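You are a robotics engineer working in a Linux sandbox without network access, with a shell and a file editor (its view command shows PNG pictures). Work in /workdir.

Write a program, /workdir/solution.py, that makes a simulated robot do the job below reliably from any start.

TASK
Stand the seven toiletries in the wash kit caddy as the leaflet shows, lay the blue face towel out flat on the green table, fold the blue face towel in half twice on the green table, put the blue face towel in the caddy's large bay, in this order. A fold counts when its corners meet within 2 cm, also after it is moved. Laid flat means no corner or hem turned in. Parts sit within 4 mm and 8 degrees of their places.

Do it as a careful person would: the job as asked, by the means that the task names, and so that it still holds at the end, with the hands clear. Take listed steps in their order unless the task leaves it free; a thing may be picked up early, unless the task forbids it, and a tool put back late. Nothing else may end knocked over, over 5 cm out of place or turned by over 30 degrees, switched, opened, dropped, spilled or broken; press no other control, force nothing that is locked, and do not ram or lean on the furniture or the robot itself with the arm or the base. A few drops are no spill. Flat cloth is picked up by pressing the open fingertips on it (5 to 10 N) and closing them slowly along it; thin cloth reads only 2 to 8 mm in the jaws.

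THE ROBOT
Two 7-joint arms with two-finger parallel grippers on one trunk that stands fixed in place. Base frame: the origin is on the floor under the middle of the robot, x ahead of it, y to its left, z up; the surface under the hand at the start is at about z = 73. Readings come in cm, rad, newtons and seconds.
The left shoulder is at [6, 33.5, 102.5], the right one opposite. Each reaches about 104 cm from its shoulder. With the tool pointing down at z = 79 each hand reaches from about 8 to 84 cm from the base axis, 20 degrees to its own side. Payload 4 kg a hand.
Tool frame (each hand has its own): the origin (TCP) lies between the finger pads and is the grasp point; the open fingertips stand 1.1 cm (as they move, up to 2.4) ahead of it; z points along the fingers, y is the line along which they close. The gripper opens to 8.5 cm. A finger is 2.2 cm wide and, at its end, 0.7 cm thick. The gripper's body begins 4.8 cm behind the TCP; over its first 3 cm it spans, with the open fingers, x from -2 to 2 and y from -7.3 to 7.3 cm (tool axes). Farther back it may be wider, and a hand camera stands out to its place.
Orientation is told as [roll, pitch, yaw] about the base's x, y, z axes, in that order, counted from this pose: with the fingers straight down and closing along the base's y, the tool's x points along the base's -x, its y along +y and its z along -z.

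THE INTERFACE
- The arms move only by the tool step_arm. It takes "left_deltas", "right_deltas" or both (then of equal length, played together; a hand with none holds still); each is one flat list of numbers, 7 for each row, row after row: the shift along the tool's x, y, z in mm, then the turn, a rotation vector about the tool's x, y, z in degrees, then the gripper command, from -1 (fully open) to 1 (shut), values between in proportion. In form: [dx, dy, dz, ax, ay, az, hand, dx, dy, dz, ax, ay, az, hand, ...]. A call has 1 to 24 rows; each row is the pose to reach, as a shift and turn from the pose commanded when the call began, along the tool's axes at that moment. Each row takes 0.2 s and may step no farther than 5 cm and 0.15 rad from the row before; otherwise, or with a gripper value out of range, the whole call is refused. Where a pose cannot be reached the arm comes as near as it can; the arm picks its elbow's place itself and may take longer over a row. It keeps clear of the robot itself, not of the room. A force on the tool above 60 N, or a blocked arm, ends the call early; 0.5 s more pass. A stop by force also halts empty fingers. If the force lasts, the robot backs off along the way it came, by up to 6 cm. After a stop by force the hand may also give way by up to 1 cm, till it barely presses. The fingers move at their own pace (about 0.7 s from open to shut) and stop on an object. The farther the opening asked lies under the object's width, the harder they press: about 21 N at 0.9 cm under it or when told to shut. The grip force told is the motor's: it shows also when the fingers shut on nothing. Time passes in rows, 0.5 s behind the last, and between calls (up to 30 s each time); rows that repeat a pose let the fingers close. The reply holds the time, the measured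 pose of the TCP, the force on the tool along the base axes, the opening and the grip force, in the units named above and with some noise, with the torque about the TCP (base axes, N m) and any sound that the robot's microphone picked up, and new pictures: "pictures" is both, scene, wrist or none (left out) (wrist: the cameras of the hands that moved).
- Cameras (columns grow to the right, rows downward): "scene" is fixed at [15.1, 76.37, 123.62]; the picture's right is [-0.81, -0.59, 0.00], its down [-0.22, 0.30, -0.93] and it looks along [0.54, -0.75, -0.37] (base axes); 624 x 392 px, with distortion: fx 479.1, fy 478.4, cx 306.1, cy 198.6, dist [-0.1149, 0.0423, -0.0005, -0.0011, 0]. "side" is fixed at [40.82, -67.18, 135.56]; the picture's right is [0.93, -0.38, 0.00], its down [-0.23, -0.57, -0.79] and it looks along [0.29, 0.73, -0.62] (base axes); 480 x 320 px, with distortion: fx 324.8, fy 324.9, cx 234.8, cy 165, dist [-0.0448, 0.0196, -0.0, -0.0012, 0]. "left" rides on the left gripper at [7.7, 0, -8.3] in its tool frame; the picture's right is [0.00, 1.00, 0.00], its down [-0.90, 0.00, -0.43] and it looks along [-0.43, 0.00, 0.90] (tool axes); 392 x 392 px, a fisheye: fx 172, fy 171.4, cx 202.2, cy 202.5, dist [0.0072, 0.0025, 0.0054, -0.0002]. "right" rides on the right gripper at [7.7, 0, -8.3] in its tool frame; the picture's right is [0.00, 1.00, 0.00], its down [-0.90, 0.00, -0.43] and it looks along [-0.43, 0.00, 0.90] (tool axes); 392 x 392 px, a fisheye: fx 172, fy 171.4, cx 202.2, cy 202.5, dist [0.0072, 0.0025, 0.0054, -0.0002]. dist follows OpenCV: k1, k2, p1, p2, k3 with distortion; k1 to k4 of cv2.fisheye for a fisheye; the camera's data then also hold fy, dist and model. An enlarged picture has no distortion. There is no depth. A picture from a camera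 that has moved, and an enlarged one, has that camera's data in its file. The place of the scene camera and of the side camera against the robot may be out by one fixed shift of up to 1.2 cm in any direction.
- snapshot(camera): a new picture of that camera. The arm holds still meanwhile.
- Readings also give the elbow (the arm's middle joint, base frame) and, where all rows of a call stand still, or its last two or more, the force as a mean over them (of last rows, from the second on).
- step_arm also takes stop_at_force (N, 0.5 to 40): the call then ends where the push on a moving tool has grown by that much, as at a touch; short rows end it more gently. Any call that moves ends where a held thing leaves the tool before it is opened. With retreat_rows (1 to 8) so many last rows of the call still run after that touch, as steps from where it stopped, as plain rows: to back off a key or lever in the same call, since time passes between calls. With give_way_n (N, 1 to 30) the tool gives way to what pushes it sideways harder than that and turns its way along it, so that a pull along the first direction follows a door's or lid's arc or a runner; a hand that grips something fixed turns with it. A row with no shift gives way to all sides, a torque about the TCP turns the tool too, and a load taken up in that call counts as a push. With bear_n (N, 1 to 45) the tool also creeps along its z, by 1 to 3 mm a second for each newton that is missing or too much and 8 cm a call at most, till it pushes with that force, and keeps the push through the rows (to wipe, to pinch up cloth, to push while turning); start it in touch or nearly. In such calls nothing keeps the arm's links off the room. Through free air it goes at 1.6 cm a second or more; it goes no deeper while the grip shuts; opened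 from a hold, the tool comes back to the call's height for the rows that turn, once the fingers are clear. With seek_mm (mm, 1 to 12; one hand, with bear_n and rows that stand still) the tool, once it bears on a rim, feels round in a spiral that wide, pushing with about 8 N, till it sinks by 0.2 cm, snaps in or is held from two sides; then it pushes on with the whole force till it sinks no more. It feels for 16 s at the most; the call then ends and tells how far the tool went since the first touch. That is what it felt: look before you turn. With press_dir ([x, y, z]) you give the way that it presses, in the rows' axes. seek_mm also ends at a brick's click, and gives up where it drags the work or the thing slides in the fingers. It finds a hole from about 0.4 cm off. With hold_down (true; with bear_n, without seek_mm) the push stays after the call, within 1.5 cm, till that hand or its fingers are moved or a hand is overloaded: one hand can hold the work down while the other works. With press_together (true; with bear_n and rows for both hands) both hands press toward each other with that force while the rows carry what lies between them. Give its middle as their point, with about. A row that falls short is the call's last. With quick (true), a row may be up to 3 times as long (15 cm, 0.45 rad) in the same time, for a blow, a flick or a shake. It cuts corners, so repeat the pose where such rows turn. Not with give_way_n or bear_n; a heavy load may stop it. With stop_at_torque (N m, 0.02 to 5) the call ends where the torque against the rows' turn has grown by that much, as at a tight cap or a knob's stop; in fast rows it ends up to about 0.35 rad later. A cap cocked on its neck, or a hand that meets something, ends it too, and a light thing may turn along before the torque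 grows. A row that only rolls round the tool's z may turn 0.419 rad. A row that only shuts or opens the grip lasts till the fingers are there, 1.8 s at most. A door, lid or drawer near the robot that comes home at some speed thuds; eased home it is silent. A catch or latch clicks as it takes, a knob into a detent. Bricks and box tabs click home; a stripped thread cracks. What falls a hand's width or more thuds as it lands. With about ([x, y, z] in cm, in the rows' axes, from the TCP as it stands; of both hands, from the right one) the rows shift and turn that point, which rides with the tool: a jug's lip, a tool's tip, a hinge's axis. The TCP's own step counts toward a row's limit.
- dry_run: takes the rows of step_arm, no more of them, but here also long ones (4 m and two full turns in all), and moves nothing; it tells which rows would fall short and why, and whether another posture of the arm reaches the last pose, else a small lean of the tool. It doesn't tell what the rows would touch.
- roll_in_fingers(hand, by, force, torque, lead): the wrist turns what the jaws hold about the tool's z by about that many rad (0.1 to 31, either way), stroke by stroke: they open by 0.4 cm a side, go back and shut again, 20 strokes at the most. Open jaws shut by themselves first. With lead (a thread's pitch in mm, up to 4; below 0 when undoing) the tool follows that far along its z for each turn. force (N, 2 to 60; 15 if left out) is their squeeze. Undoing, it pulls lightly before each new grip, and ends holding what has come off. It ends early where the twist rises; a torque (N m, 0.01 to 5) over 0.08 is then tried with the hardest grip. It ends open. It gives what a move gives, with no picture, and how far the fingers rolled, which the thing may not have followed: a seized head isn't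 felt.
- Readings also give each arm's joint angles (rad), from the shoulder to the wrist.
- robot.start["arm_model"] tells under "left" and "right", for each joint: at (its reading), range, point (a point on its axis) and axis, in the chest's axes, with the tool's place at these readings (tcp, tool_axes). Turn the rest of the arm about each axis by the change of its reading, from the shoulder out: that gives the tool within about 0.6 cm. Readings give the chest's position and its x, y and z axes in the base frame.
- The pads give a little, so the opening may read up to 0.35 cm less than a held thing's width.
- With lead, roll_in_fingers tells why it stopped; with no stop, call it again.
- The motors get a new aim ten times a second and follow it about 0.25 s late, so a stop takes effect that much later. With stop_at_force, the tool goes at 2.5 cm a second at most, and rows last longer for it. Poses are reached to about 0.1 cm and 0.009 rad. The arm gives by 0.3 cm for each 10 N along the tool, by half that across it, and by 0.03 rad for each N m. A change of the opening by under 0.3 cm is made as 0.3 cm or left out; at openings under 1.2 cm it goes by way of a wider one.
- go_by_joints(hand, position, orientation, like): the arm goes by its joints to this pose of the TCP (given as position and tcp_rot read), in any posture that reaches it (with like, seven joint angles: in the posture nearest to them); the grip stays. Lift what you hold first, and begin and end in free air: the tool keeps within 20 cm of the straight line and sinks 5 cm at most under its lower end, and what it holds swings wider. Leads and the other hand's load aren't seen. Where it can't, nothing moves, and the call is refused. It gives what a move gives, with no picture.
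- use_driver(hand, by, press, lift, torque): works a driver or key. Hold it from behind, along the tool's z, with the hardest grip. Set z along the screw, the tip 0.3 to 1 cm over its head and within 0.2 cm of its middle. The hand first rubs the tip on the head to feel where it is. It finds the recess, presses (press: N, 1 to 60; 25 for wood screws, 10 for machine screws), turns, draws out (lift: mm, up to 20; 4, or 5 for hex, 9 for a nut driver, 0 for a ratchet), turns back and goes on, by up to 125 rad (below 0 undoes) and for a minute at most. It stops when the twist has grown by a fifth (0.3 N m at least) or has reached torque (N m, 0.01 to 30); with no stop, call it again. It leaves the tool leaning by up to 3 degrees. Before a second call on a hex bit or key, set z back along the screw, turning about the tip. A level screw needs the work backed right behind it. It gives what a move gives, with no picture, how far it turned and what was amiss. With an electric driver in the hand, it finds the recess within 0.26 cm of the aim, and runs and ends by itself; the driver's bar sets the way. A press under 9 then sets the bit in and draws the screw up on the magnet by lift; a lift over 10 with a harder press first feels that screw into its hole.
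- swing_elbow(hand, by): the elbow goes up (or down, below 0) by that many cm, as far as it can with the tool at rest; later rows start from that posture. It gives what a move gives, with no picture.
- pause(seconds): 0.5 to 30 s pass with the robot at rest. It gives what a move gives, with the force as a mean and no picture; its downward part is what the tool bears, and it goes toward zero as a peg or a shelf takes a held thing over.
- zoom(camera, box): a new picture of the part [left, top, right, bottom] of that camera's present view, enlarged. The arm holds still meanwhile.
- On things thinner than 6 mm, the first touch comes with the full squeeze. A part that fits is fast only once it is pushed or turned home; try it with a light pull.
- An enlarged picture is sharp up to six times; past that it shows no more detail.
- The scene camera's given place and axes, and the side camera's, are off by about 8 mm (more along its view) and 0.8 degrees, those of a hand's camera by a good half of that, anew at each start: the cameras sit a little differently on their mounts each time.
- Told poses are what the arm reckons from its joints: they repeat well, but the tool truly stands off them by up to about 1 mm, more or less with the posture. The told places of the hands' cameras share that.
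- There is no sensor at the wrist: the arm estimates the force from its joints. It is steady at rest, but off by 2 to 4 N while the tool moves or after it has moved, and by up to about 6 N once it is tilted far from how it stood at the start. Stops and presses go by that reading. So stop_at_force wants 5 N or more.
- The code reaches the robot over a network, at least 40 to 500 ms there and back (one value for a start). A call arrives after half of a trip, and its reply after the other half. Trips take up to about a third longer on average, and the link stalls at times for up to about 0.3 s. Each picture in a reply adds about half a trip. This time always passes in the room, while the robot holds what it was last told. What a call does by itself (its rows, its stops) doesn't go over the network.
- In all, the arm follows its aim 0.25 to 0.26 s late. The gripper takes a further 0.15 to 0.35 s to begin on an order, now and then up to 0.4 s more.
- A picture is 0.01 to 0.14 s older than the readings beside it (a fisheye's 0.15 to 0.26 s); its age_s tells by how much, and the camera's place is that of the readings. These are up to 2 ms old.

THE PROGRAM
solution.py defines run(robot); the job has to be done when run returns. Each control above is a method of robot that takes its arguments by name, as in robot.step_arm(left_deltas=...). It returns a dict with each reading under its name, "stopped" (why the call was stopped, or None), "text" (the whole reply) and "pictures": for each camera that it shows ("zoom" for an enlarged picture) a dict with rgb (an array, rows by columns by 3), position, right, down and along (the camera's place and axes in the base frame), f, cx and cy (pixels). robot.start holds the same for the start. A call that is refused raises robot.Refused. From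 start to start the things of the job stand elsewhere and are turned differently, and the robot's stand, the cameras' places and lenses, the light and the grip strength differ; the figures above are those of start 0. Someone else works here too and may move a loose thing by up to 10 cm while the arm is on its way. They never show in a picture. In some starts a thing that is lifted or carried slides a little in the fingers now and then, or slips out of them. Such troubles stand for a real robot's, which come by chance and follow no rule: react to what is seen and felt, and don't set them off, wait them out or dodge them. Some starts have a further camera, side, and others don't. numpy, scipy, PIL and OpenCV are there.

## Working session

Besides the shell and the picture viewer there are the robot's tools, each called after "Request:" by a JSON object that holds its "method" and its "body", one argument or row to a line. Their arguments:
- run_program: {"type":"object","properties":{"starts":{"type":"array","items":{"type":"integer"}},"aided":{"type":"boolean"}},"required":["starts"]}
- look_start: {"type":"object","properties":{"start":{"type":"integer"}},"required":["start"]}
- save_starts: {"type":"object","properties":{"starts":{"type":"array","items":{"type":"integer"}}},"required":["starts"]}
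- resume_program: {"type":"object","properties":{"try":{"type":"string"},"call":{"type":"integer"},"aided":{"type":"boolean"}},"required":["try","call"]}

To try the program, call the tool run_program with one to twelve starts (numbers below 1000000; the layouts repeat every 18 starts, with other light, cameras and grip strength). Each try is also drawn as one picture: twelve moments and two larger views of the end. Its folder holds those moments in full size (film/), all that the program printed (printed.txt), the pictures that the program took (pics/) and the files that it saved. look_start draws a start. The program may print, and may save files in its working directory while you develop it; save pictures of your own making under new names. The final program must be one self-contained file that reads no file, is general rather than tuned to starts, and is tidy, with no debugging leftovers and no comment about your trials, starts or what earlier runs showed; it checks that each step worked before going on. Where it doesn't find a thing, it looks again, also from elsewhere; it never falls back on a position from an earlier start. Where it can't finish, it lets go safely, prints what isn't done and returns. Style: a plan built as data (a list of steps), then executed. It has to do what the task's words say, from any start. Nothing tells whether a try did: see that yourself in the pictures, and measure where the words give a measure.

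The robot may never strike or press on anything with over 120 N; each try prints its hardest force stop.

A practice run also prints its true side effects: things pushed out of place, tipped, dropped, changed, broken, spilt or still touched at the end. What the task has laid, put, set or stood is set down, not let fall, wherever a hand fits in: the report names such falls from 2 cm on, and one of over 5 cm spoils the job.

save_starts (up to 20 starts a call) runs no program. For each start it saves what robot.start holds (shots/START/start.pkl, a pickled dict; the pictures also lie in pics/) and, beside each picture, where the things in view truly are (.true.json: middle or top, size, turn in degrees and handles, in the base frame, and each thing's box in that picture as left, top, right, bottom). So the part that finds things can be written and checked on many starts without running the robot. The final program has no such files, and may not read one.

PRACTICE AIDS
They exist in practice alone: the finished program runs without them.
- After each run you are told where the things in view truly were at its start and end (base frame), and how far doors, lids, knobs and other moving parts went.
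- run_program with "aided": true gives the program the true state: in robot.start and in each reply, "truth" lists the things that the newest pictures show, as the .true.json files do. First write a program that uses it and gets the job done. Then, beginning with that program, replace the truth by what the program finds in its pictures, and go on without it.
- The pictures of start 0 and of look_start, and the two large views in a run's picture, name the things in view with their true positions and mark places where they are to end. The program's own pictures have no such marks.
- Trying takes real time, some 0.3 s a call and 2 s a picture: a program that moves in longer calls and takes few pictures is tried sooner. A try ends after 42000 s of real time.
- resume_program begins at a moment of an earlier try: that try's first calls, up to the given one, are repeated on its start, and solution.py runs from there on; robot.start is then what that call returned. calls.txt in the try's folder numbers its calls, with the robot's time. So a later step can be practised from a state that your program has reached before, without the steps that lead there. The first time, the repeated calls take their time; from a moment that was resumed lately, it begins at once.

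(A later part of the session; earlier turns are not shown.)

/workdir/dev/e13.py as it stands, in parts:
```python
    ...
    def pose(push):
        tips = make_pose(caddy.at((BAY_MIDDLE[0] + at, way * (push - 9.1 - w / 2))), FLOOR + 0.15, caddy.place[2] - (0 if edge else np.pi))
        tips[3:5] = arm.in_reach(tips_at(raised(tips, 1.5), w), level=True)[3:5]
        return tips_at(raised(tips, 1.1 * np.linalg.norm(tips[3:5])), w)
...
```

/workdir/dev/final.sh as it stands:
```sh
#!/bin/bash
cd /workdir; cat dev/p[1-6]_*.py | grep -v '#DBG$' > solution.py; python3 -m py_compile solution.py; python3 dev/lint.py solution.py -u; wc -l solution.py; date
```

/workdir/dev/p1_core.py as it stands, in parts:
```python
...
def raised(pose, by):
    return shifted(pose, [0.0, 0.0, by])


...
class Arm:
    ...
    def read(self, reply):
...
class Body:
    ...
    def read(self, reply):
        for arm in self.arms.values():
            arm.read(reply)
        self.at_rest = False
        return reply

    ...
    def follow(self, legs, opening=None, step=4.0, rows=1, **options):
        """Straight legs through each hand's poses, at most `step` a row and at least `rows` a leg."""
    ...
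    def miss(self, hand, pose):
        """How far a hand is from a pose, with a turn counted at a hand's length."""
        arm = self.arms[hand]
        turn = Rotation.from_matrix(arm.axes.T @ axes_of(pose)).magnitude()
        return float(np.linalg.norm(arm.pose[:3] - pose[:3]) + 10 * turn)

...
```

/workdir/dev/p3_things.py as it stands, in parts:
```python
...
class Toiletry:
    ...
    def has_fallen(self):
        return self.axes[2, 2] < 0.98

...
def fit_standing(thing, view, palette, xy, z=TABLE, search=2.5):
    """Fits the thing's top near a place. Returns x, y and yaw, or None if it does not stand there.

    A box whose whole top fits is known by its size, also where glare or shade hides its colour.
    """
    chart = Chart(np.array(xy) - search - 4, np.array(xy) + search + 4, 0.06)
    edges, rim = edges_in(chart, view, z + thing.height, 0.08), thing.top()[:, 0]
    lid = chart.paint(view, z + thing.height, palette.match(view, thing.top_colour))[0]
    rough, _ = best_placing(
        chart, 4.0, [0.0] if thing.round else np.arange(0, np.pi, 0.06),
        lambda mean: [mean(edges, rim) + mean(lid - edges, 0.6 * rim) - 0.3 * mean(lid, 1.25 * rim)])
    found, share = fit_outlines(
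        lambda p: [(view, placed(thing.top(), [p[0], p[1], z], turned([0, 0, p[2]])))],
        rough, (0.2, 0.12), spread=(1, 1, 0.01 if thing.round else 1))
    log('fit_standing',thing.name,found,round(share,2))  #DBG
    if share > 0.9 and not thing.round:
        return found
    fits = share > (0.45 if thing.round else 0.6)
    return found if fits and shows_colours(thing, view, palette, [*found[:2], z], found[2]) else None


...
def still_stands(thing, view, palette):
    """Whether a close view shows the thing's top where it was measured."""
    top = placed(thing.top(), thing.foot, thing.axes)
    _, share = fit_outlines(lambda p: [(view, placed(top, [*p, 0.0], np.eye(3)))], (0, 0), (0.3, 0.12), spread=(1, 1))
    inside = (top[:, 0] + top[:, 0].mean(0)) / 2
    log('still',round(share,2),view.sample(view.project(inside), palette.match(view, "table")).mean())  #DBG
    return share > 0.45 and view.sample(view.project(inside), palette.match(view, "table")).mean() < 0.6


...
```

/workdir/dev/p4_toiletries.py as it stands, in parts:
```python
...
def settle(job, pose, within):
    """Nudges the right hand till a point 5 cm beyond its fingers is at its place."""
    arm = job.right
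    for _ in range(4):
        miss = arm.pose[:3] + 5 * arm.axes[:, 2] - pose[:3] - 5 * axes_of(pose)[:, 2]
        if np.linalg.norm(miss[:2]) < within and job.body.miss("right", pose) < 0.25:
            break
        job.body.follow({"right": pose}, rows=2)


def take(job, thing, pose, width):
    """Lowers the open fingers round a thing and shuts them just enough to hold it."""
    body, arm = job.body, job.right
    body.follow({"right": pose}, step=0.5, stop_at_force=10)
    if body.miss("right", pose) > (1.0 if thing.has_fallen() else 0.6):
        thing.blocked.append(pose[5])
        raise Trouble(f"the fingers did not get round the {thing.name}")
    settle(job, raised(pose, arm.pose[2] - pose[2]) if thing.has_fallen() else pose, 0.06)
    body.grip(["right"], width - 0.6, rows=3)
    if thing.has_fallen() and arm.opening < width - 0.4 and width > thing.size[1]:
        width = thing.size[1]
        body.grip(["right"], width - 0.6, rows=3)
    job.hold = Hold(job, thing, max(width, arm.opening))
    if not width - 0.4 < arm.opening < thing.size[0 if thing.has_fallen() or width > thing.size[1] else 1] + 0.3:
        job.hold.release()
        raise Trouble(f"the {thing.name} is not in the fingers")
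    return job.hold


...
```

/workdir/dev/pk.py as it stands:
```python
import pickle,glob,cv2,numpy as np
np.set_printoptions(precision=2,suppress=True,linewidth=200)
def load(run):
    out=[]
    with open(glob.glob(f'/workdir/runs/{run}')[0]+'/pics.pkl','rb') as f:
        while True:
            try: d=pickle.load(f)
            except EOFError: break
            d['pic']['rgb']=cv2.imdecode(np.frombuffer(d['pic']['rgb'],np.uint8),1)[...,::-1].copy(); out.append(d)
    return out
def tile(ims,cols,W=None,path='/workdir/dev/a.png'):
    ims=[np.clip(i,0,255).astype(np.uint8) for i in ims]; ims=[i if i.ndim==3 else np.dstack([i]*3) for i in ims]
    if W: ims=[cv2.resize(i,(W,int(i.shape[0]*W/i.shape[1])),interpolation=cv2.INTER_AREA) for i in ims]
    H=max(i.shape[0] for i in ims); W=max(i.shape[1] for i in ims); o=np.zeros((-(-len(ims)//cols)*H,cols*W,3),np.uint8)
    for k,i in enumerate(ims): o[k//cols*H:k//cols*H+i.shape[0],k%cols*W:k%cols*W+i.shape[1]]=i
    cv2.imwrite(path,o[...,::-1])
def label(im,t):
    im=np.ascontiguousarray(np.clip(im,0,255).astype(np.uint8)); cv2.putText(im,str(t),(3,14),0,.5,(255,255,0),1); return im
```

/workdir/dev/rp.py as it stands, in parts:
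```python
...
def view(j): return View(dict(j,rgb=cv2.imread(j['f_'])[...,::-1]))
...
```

```bash
cd /workdir; grep -B1 -h '^SLID' runs/0*/log.txt | grep '^slide' | tr -d '[]' | awk '{printf "%s ",$3}' | tr ' ' '\n' | sort -g | tr '\n' ' '; echo; cat runs/0*/log.txt | grep -c '^gripped'; for r in 019 024 026 027 029 016 013; do echo -n "$r: "; cat runs/${r}_*/log.txt | grep -c 'PRINT.*slipped'; done; for n in shampoo cologne mouthwash lotion; do cat runs/0{19,24,26,27,29,31}_*/log.txt | grep "^fit_standing $n" | awk '{print $NF}' | sort -g | head -30 | tr '\n' ' '; echo $n; done; cd dev; python3 - <<'E'
from pk import *
D=load('031_start388'); tile([label(d['pic']['rgb'][120:280,120:280],d['n']) for d in D if 'look_down' in d['by'] and 230<d['n']<300],6,300)
E
```

```text
-0.22 -0.15 -0.14 -0.13 -0.11 -0.11 -0.11 -0.11 -0.09 -0.09 -0.08 -0.07 -0.07 -0.07 -0.07 -0.07 -0.07 -0.07 -0.07 -0.07 -0.06 -0.06 -0.06 -0.06 -0.05 -0.05 -0.05 -0.05 -0.05 -0.05 -0.05 -0.05 -0.04 -0.04 -0.04 -0.04 -0.04 -0.03 -0.03 -0.03 -0.03 -0.03 -0.03 -0.03 -0.03 -0.02 -0.02 -0.02 -0.02 -0.02 -0.02 -0.02 -0.02 -0.02 -0.02 -0.02 -0.02 -0.02 -0.02 -0.02 -0.02 -0.02 -0.02 -0.01 -0.01 -0.01 -0.01 -0.01 -0.01 -0.01 -0.01 -0.01 -0.01 -0.01 -0.01 -0.01 -0.01 -0.01 -0.01 -0.01 -0.01 -0.01 -0.01 -0.01 -0.01 0. 0. 0. 0. 0. 0. 0. 0. 0. 0. 0. 0. 0.01 0.01 0.01 0.01 0.01 0.01 0.01 0.01 0.01 0.01 0.01 0.01 0.01 0.01 0.01 0.01 0.01 0.01 0.01 0.01 0.02 0.02 0.02 0.02 0.02 0.02 0.02 0.02 0.02 0.02 0.02 0.02 0.03 0.03 0.03 0.03 0.03 0.03 0.03 0.03 0.03 0.03 0.03 0.03 0.03 0.03 0.03 0.03 0.03 0.03 0.03 0.03 0.03 0.03 0.04 0.04 0.04 0.04 0.05 0.05 0.05 0.05 0.05 0.05 0.05 0.05 0.05 0.05 0.05 0.05 0.06 0.06 0.06 0.06 0.06 0.06 0.06 0.06 0.06 0.06 0.06 0.07 0.07 0.07 0.07 0.07 0.07 0.07 0.08 0.08 0.08 0.08 0.08 0.08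 0.09 0.09 0.1 0.1 0.1 0.1 0.11 0.11 0.15 0.17 0.17 0.17 0.18 0.18 0.18 0.18 0.19 0.19 0.2 0.2 0.22 0.23 0.24 0.24 0.24 0.24 0.25 0.26 0.26 0.27 0.28 0.29 0.29 0.29 0.32 0.33 0.36 0.39 0.41 0.42 0.44 0.44 0.45 0.46 0.47 0.5 0.51 0.51 0.53 0.55 0.56 0.57 0.6 0.62 0.66 0.67 0.83 1.74 1.92 3.02 3.13 3.17 3.21 
1241
019: 3
024: 1
026: 6
027: 3
029: 2
016: 5
013: 4
0.88 0.91 0.94 0.94 0.94 0.94 0.94 1.0 1.0 1.0 1.0 1.0 1.0 1.0 1.0 1.0 1.0 1.0 1.0 1.0 1.0 1.0 1.0 1.0 1.0 1.0 1.0 1.0 1.0 1.0 shampoo
0.38 0.38 0.41 0.41 0.41 0.47 0.56 0.66 0.66 0.69 0.69 0.69 0.69 0.69 0.69 0.72 0.72 0.75 0.75 0.75 0.75 0.75 0.75 0.78 0.78 0.81 0.81 0.81 0.84 0.88 cologne
0.84 0.91 1.0 1.0 1.0 1.0 1.0 1.0 1.0 1.0 1.0 1.0 1.0 1.0 1.0 1.0 1.0 1.0 1.0 1.0 1.0 1.0 1.0 1.0 1.0 1.0 1.0 1.0 1.0 1.0 mouthwash
0.75 0.81 0.88 0.94 0.94 0.94 1.0 1.0 1.0 1.0 1.0 1.0 1.0 1.0 1.0 1.0 1.0 1.0 1.0 1.0 1.0 1.0 1.0 1.0 1.0 1.0 1.0 1.0 1.0 1.0 lotion
```

View /workdir/dev/a.png

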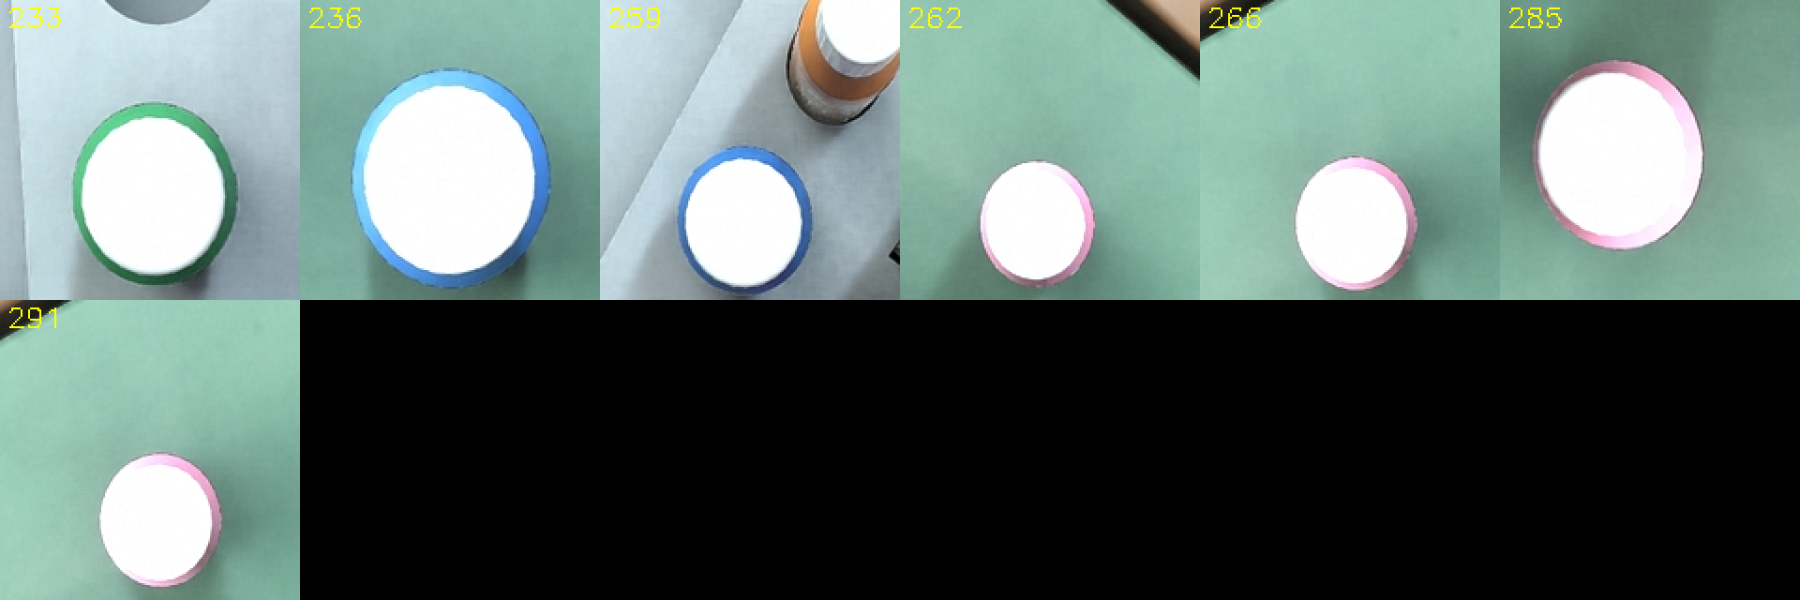

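```bash
cd /workdir; grep -n -B5 -A6 -E '^slide \[ *[-0-9.]+ +(3\.[01]|1\.[79])' runs/0*/log.txt | sed 's/ q\[.*\]//; s/<attempt<execute//; s/runs.//; s/.log.txt//' | grep -v ' zoom ' | cut -c1-150 | head -70; cat runs/0{19,24,26,27,29,31}_*/log.txt | grep "^still" | awk '{print $2}' | sort -g | head -12 | tr '\n' ' '
```

```text
014_start223-503-gripped [-0.   -0.01  7.87] True
014_start223-504-carry 83.2 [ 50.38 -22.57]
014_start223-505-#404 687s step carry<insert R[ 41.09 -22.61  91.12][ 0  0 90] F[1 2 2] w2.36 g16
014_start223-506-#405 690s step insert R[ 41.1  -22.75  86.3 ][ 0  0 90] F[ 0  2 -1] w2.36 g16
014_start223:508:slide [0.   1.92 3.9 ] 0.76 -0.57
014_start223-509-SLID [ 0.53 -0.01  9.77]
014_start223-510-caddy [ 0.03 -0.    0.  ] 0.67 9
014_start223-511-#408 693s step insert R[ 41.2  -22.87  85.85][ 0 -4 90] F[0 1 0] w2.36 g16
014_start223-513-slide [0.   0.62 0.  ] 0.75 0.35
014_start223-514-SLID [ 0.53 -0.01 10.4 ]
--
016_start250-230-gripped [0.03 0.03 4.56] True
016_start250-231-carry 78.4 [ 46.97 -18.56]
016_start250-232-#195 315s step carry<insert R[ 51.51 -20.67  82.89][0 1 1] F[-5  1  0] w4.99 g20
016_start250-233-#196 316s step insert R[ 51.66 -20.61  82.98][-1  0  0] F[-6  0  1] w4.99 g20
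016_start250:235:slide [0.01 3.17 0.92] 0.92 0.01
016_start250-236-SLID [0.11 0.03 7.72]
016_start250-237-caddy [0.33 0.09 0.  ] 0.28 54
016_start250-238-PRINT stand the soap box in the caddy: the caddy has moved
016_start250-239-carry 79.9 [ 47.02 -18.55]
016_start250-240-#199 321s step carry<put_aside<let_go_safely R[ 42.35 -16.55  87.64][ 0  0 -5] F[ 0 -1  1] w4.99 g20
016_start250-241-#200 326s step lower<set_down<put_aside<let_go_safely R[ 42.42 -16.48  80.79][ 0  0 -5] F[-3 -1  8] w4.99 g20
--
016_start257-323-gripped [ 0.03  0.02 10.68] True
016_start257-324-carry 78.4 [ 41.08 -25.88]
016_start257-325-#264 438s step carry<insert R[ 46.21 -27.65  89.02][0 0 0] F[0 0 0] w2.96 g17
016_start257-326-#265 439s step insert R[ 46.2  -27.53  89.12][0 0 0] F[0 0 0] w2.96 g16
016_start257:328:slide [-0.01  1.74 -0.17] 0.59 0.07
016_start257-329-SLID [-0.01  0.02 12.42]
016_start257-330-caddy [-0.03  0.01  0.  ] 1.0 35
016_start257-331-#268 443s step insert R[ 46.06 -27.65  88.53][0 0 0] F[0 1 0] w2.96 g17
016_start257-333-slide [0. 0. 0.] 0.64 0.64
016_start257-334-caddy [ 0. -0. -0.] 1.0 21
--
029_start373-263-gripped [-0.04  0.03  4.49] True
029_start373-264-carry 78.4 [47.4  -6.43]
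029_start373-265-#224 373s step carry<insert R[ 46.06 -11.44  82.86][0 0 0] F[1 3 0] w4.99 g40
029_start373-266-#225 374s step insert R[ 46.12 -11.33  82.88][0 0 0] F[0 1 1] w4.99 g40
029_start373:268:slide [0.01 3.02 2.64] 0.8 -0.04
029_start373-269-SLID [0.18 0.03 7.51]
029_start373-270-caddy [0.01 0.03 0.  ] 1.0 63
029_start373-271-#228 376s step insert R[ 46.01 -11.41  83.62][ 0 -3  0] F[ 0  0 -1] w4.99 g40
029_start373-273-slide [0. 0. 0.] 0.84 0.84
029_start373-274-caddy [0.01 0.01 0.  ] 1.0 48
--
031_start395-548-gripped [0.03 0.01 5.49] True
031_start395-549-carry 78.4 [ 47.65 -17.84]
031_start395-550-#492 877s step carry<insert R[ 51.76 -16.03  83.96][0 0 1] F[0 0 0] w5.0 g18
031_start395-551-#493 878s step insert R[ 51.72 -16.07  83.96][0 0 1] F[2 1 1] w5.0 g18
031_start395:553:slide [ 0.31  3.13 -0.17] 0.85 -0.06
031_start395-554-SLID [0.32 0.01 8.63]
031_start395-555-caddy [0.01 0.02 0.  ] 1.0 48
031_start395-556-#496 881s step insert R[ 51.94 -16.12  84.5 ][0 0 1] F[ 1  0 -2] w5.0 g18
031_start395-557-#497 882s step settle<insert R[ 52.12 -16.01  84.77][0 0 1] F[ 2  2 -2] w5.0 g17
031_start395-559-slide [0.01 0.01 0.17] 0.85 0.73
0.53 0.53 0.53 0.56 0.59 0.59 0.59 0.59 0.59 0.59 0.62 0.62 
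```

```bash
cd /workdir; python3 - <<'E'
p='dev/p3_things.py'; s=open(p).read()
s=s.replace("share > (0.45 if thing.round else 0.6)","share > (0.33 if thing.round else 0.6)").replace("return share > 0.45 and view.sample","return share > 0.38 and view.sample")
open(p,'w').write(s)
p='dev/p4_toiletries.py'; s=open(p).read()
a='''    body.follow({"right": pose}, step=0.5, stop_at_force=10)
    if body.miss("right", pose) > (1.0'''
assert a in s
s=s.replace(a,a.replace('    body.follow','    touched = body.follow'))
a='''    settle(job, raised(pose, arm.pose[2] - pose[2]) if thing.has_fallen() else pose, 0.06)
'''
assert a in s
s=s.replace(a,'''    eased = raised(pose, arm.pose[2] - pose[2] + (0.35 if touched else 0.0))
    settle(job, eased if thing.has_fallen() else pose, 0.06)
''')
open(p,'w').write(s)
E
sed -n '/    def follow/,/    def grip/p' dev/p1_core.py; dev/final.sh | tail -2; cp solution.py dev/final_032.py; awk 'length>120' solution.py
```

```text
    def follow(self, legs, opening=None, step=4.0, rows=1, **options):
        """Straight legs through each hand's poses, at most `step` a row and at least `rows` a leg."""
        legs = {hand: np.atleast_2d(poses) for hand, poses in legs.items()}
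        here = {hand: np.append(self.arms[hand].pose, self.arms[hand].asked) for hand in legs}
        paths = {hand: [] for hand in legs}
        for index in range(len(next(iter(legs.values())))):
            there = {hand: np.append(poses[index], here[hand][6] if opening is None else opening)
                     for hand, poses in legs.items()}
            ways = [there[hand] - here[hand] for hand in legs]
            count = int(np.ceil(max(rows, *(np.linalg.norm(way[:3]) / step for way in ways),
                                    *(np.linalg.norm(way[3:6]) / ROW_TURN for way in ways))))
            for hand in legs:
                paths[hand] += list(np.linspace(here[hand], there[hand], count + 1)[1:])
            here = there
        return self.play(paths, **options)

    def miss(self, hand, pose):
        """How far a hand is from a pose, with a turn counted at a hand's length."""
        arm = self.arms[hand]
        turn = Rotation.from_matrix(arm.axes.T @ axes_of(pose)).magnitude()
        return float(np.linalg.norm(arm.pose[:3] - pose[:3]) + 10 * turn)

    def move(self, legs, opening=None, step=4.0, rows=1, within=1.0):
        """Like follow, but the hands have to arrive."""
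        stopped = self.follow(legs, opening, step, rows)
        ends = {hand: np.atleast_2d(poses)[-1] for hand, poses in legs.items()}
        if not stopped and max(self.miss(hand, end) for hand, end in ends.items()) > within:
            stopped = self.follow(ends, opening, step=min(step, 2.0))
        if stopped or max(self.miss(hand, end) for hand, end in ends.items()) > within:
            raise Trouble(stopped or "a hand did not reach its place")

    def grip(self, hands, opening, rows=1):
2218 solution.py
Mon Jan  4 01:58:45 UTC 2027
```

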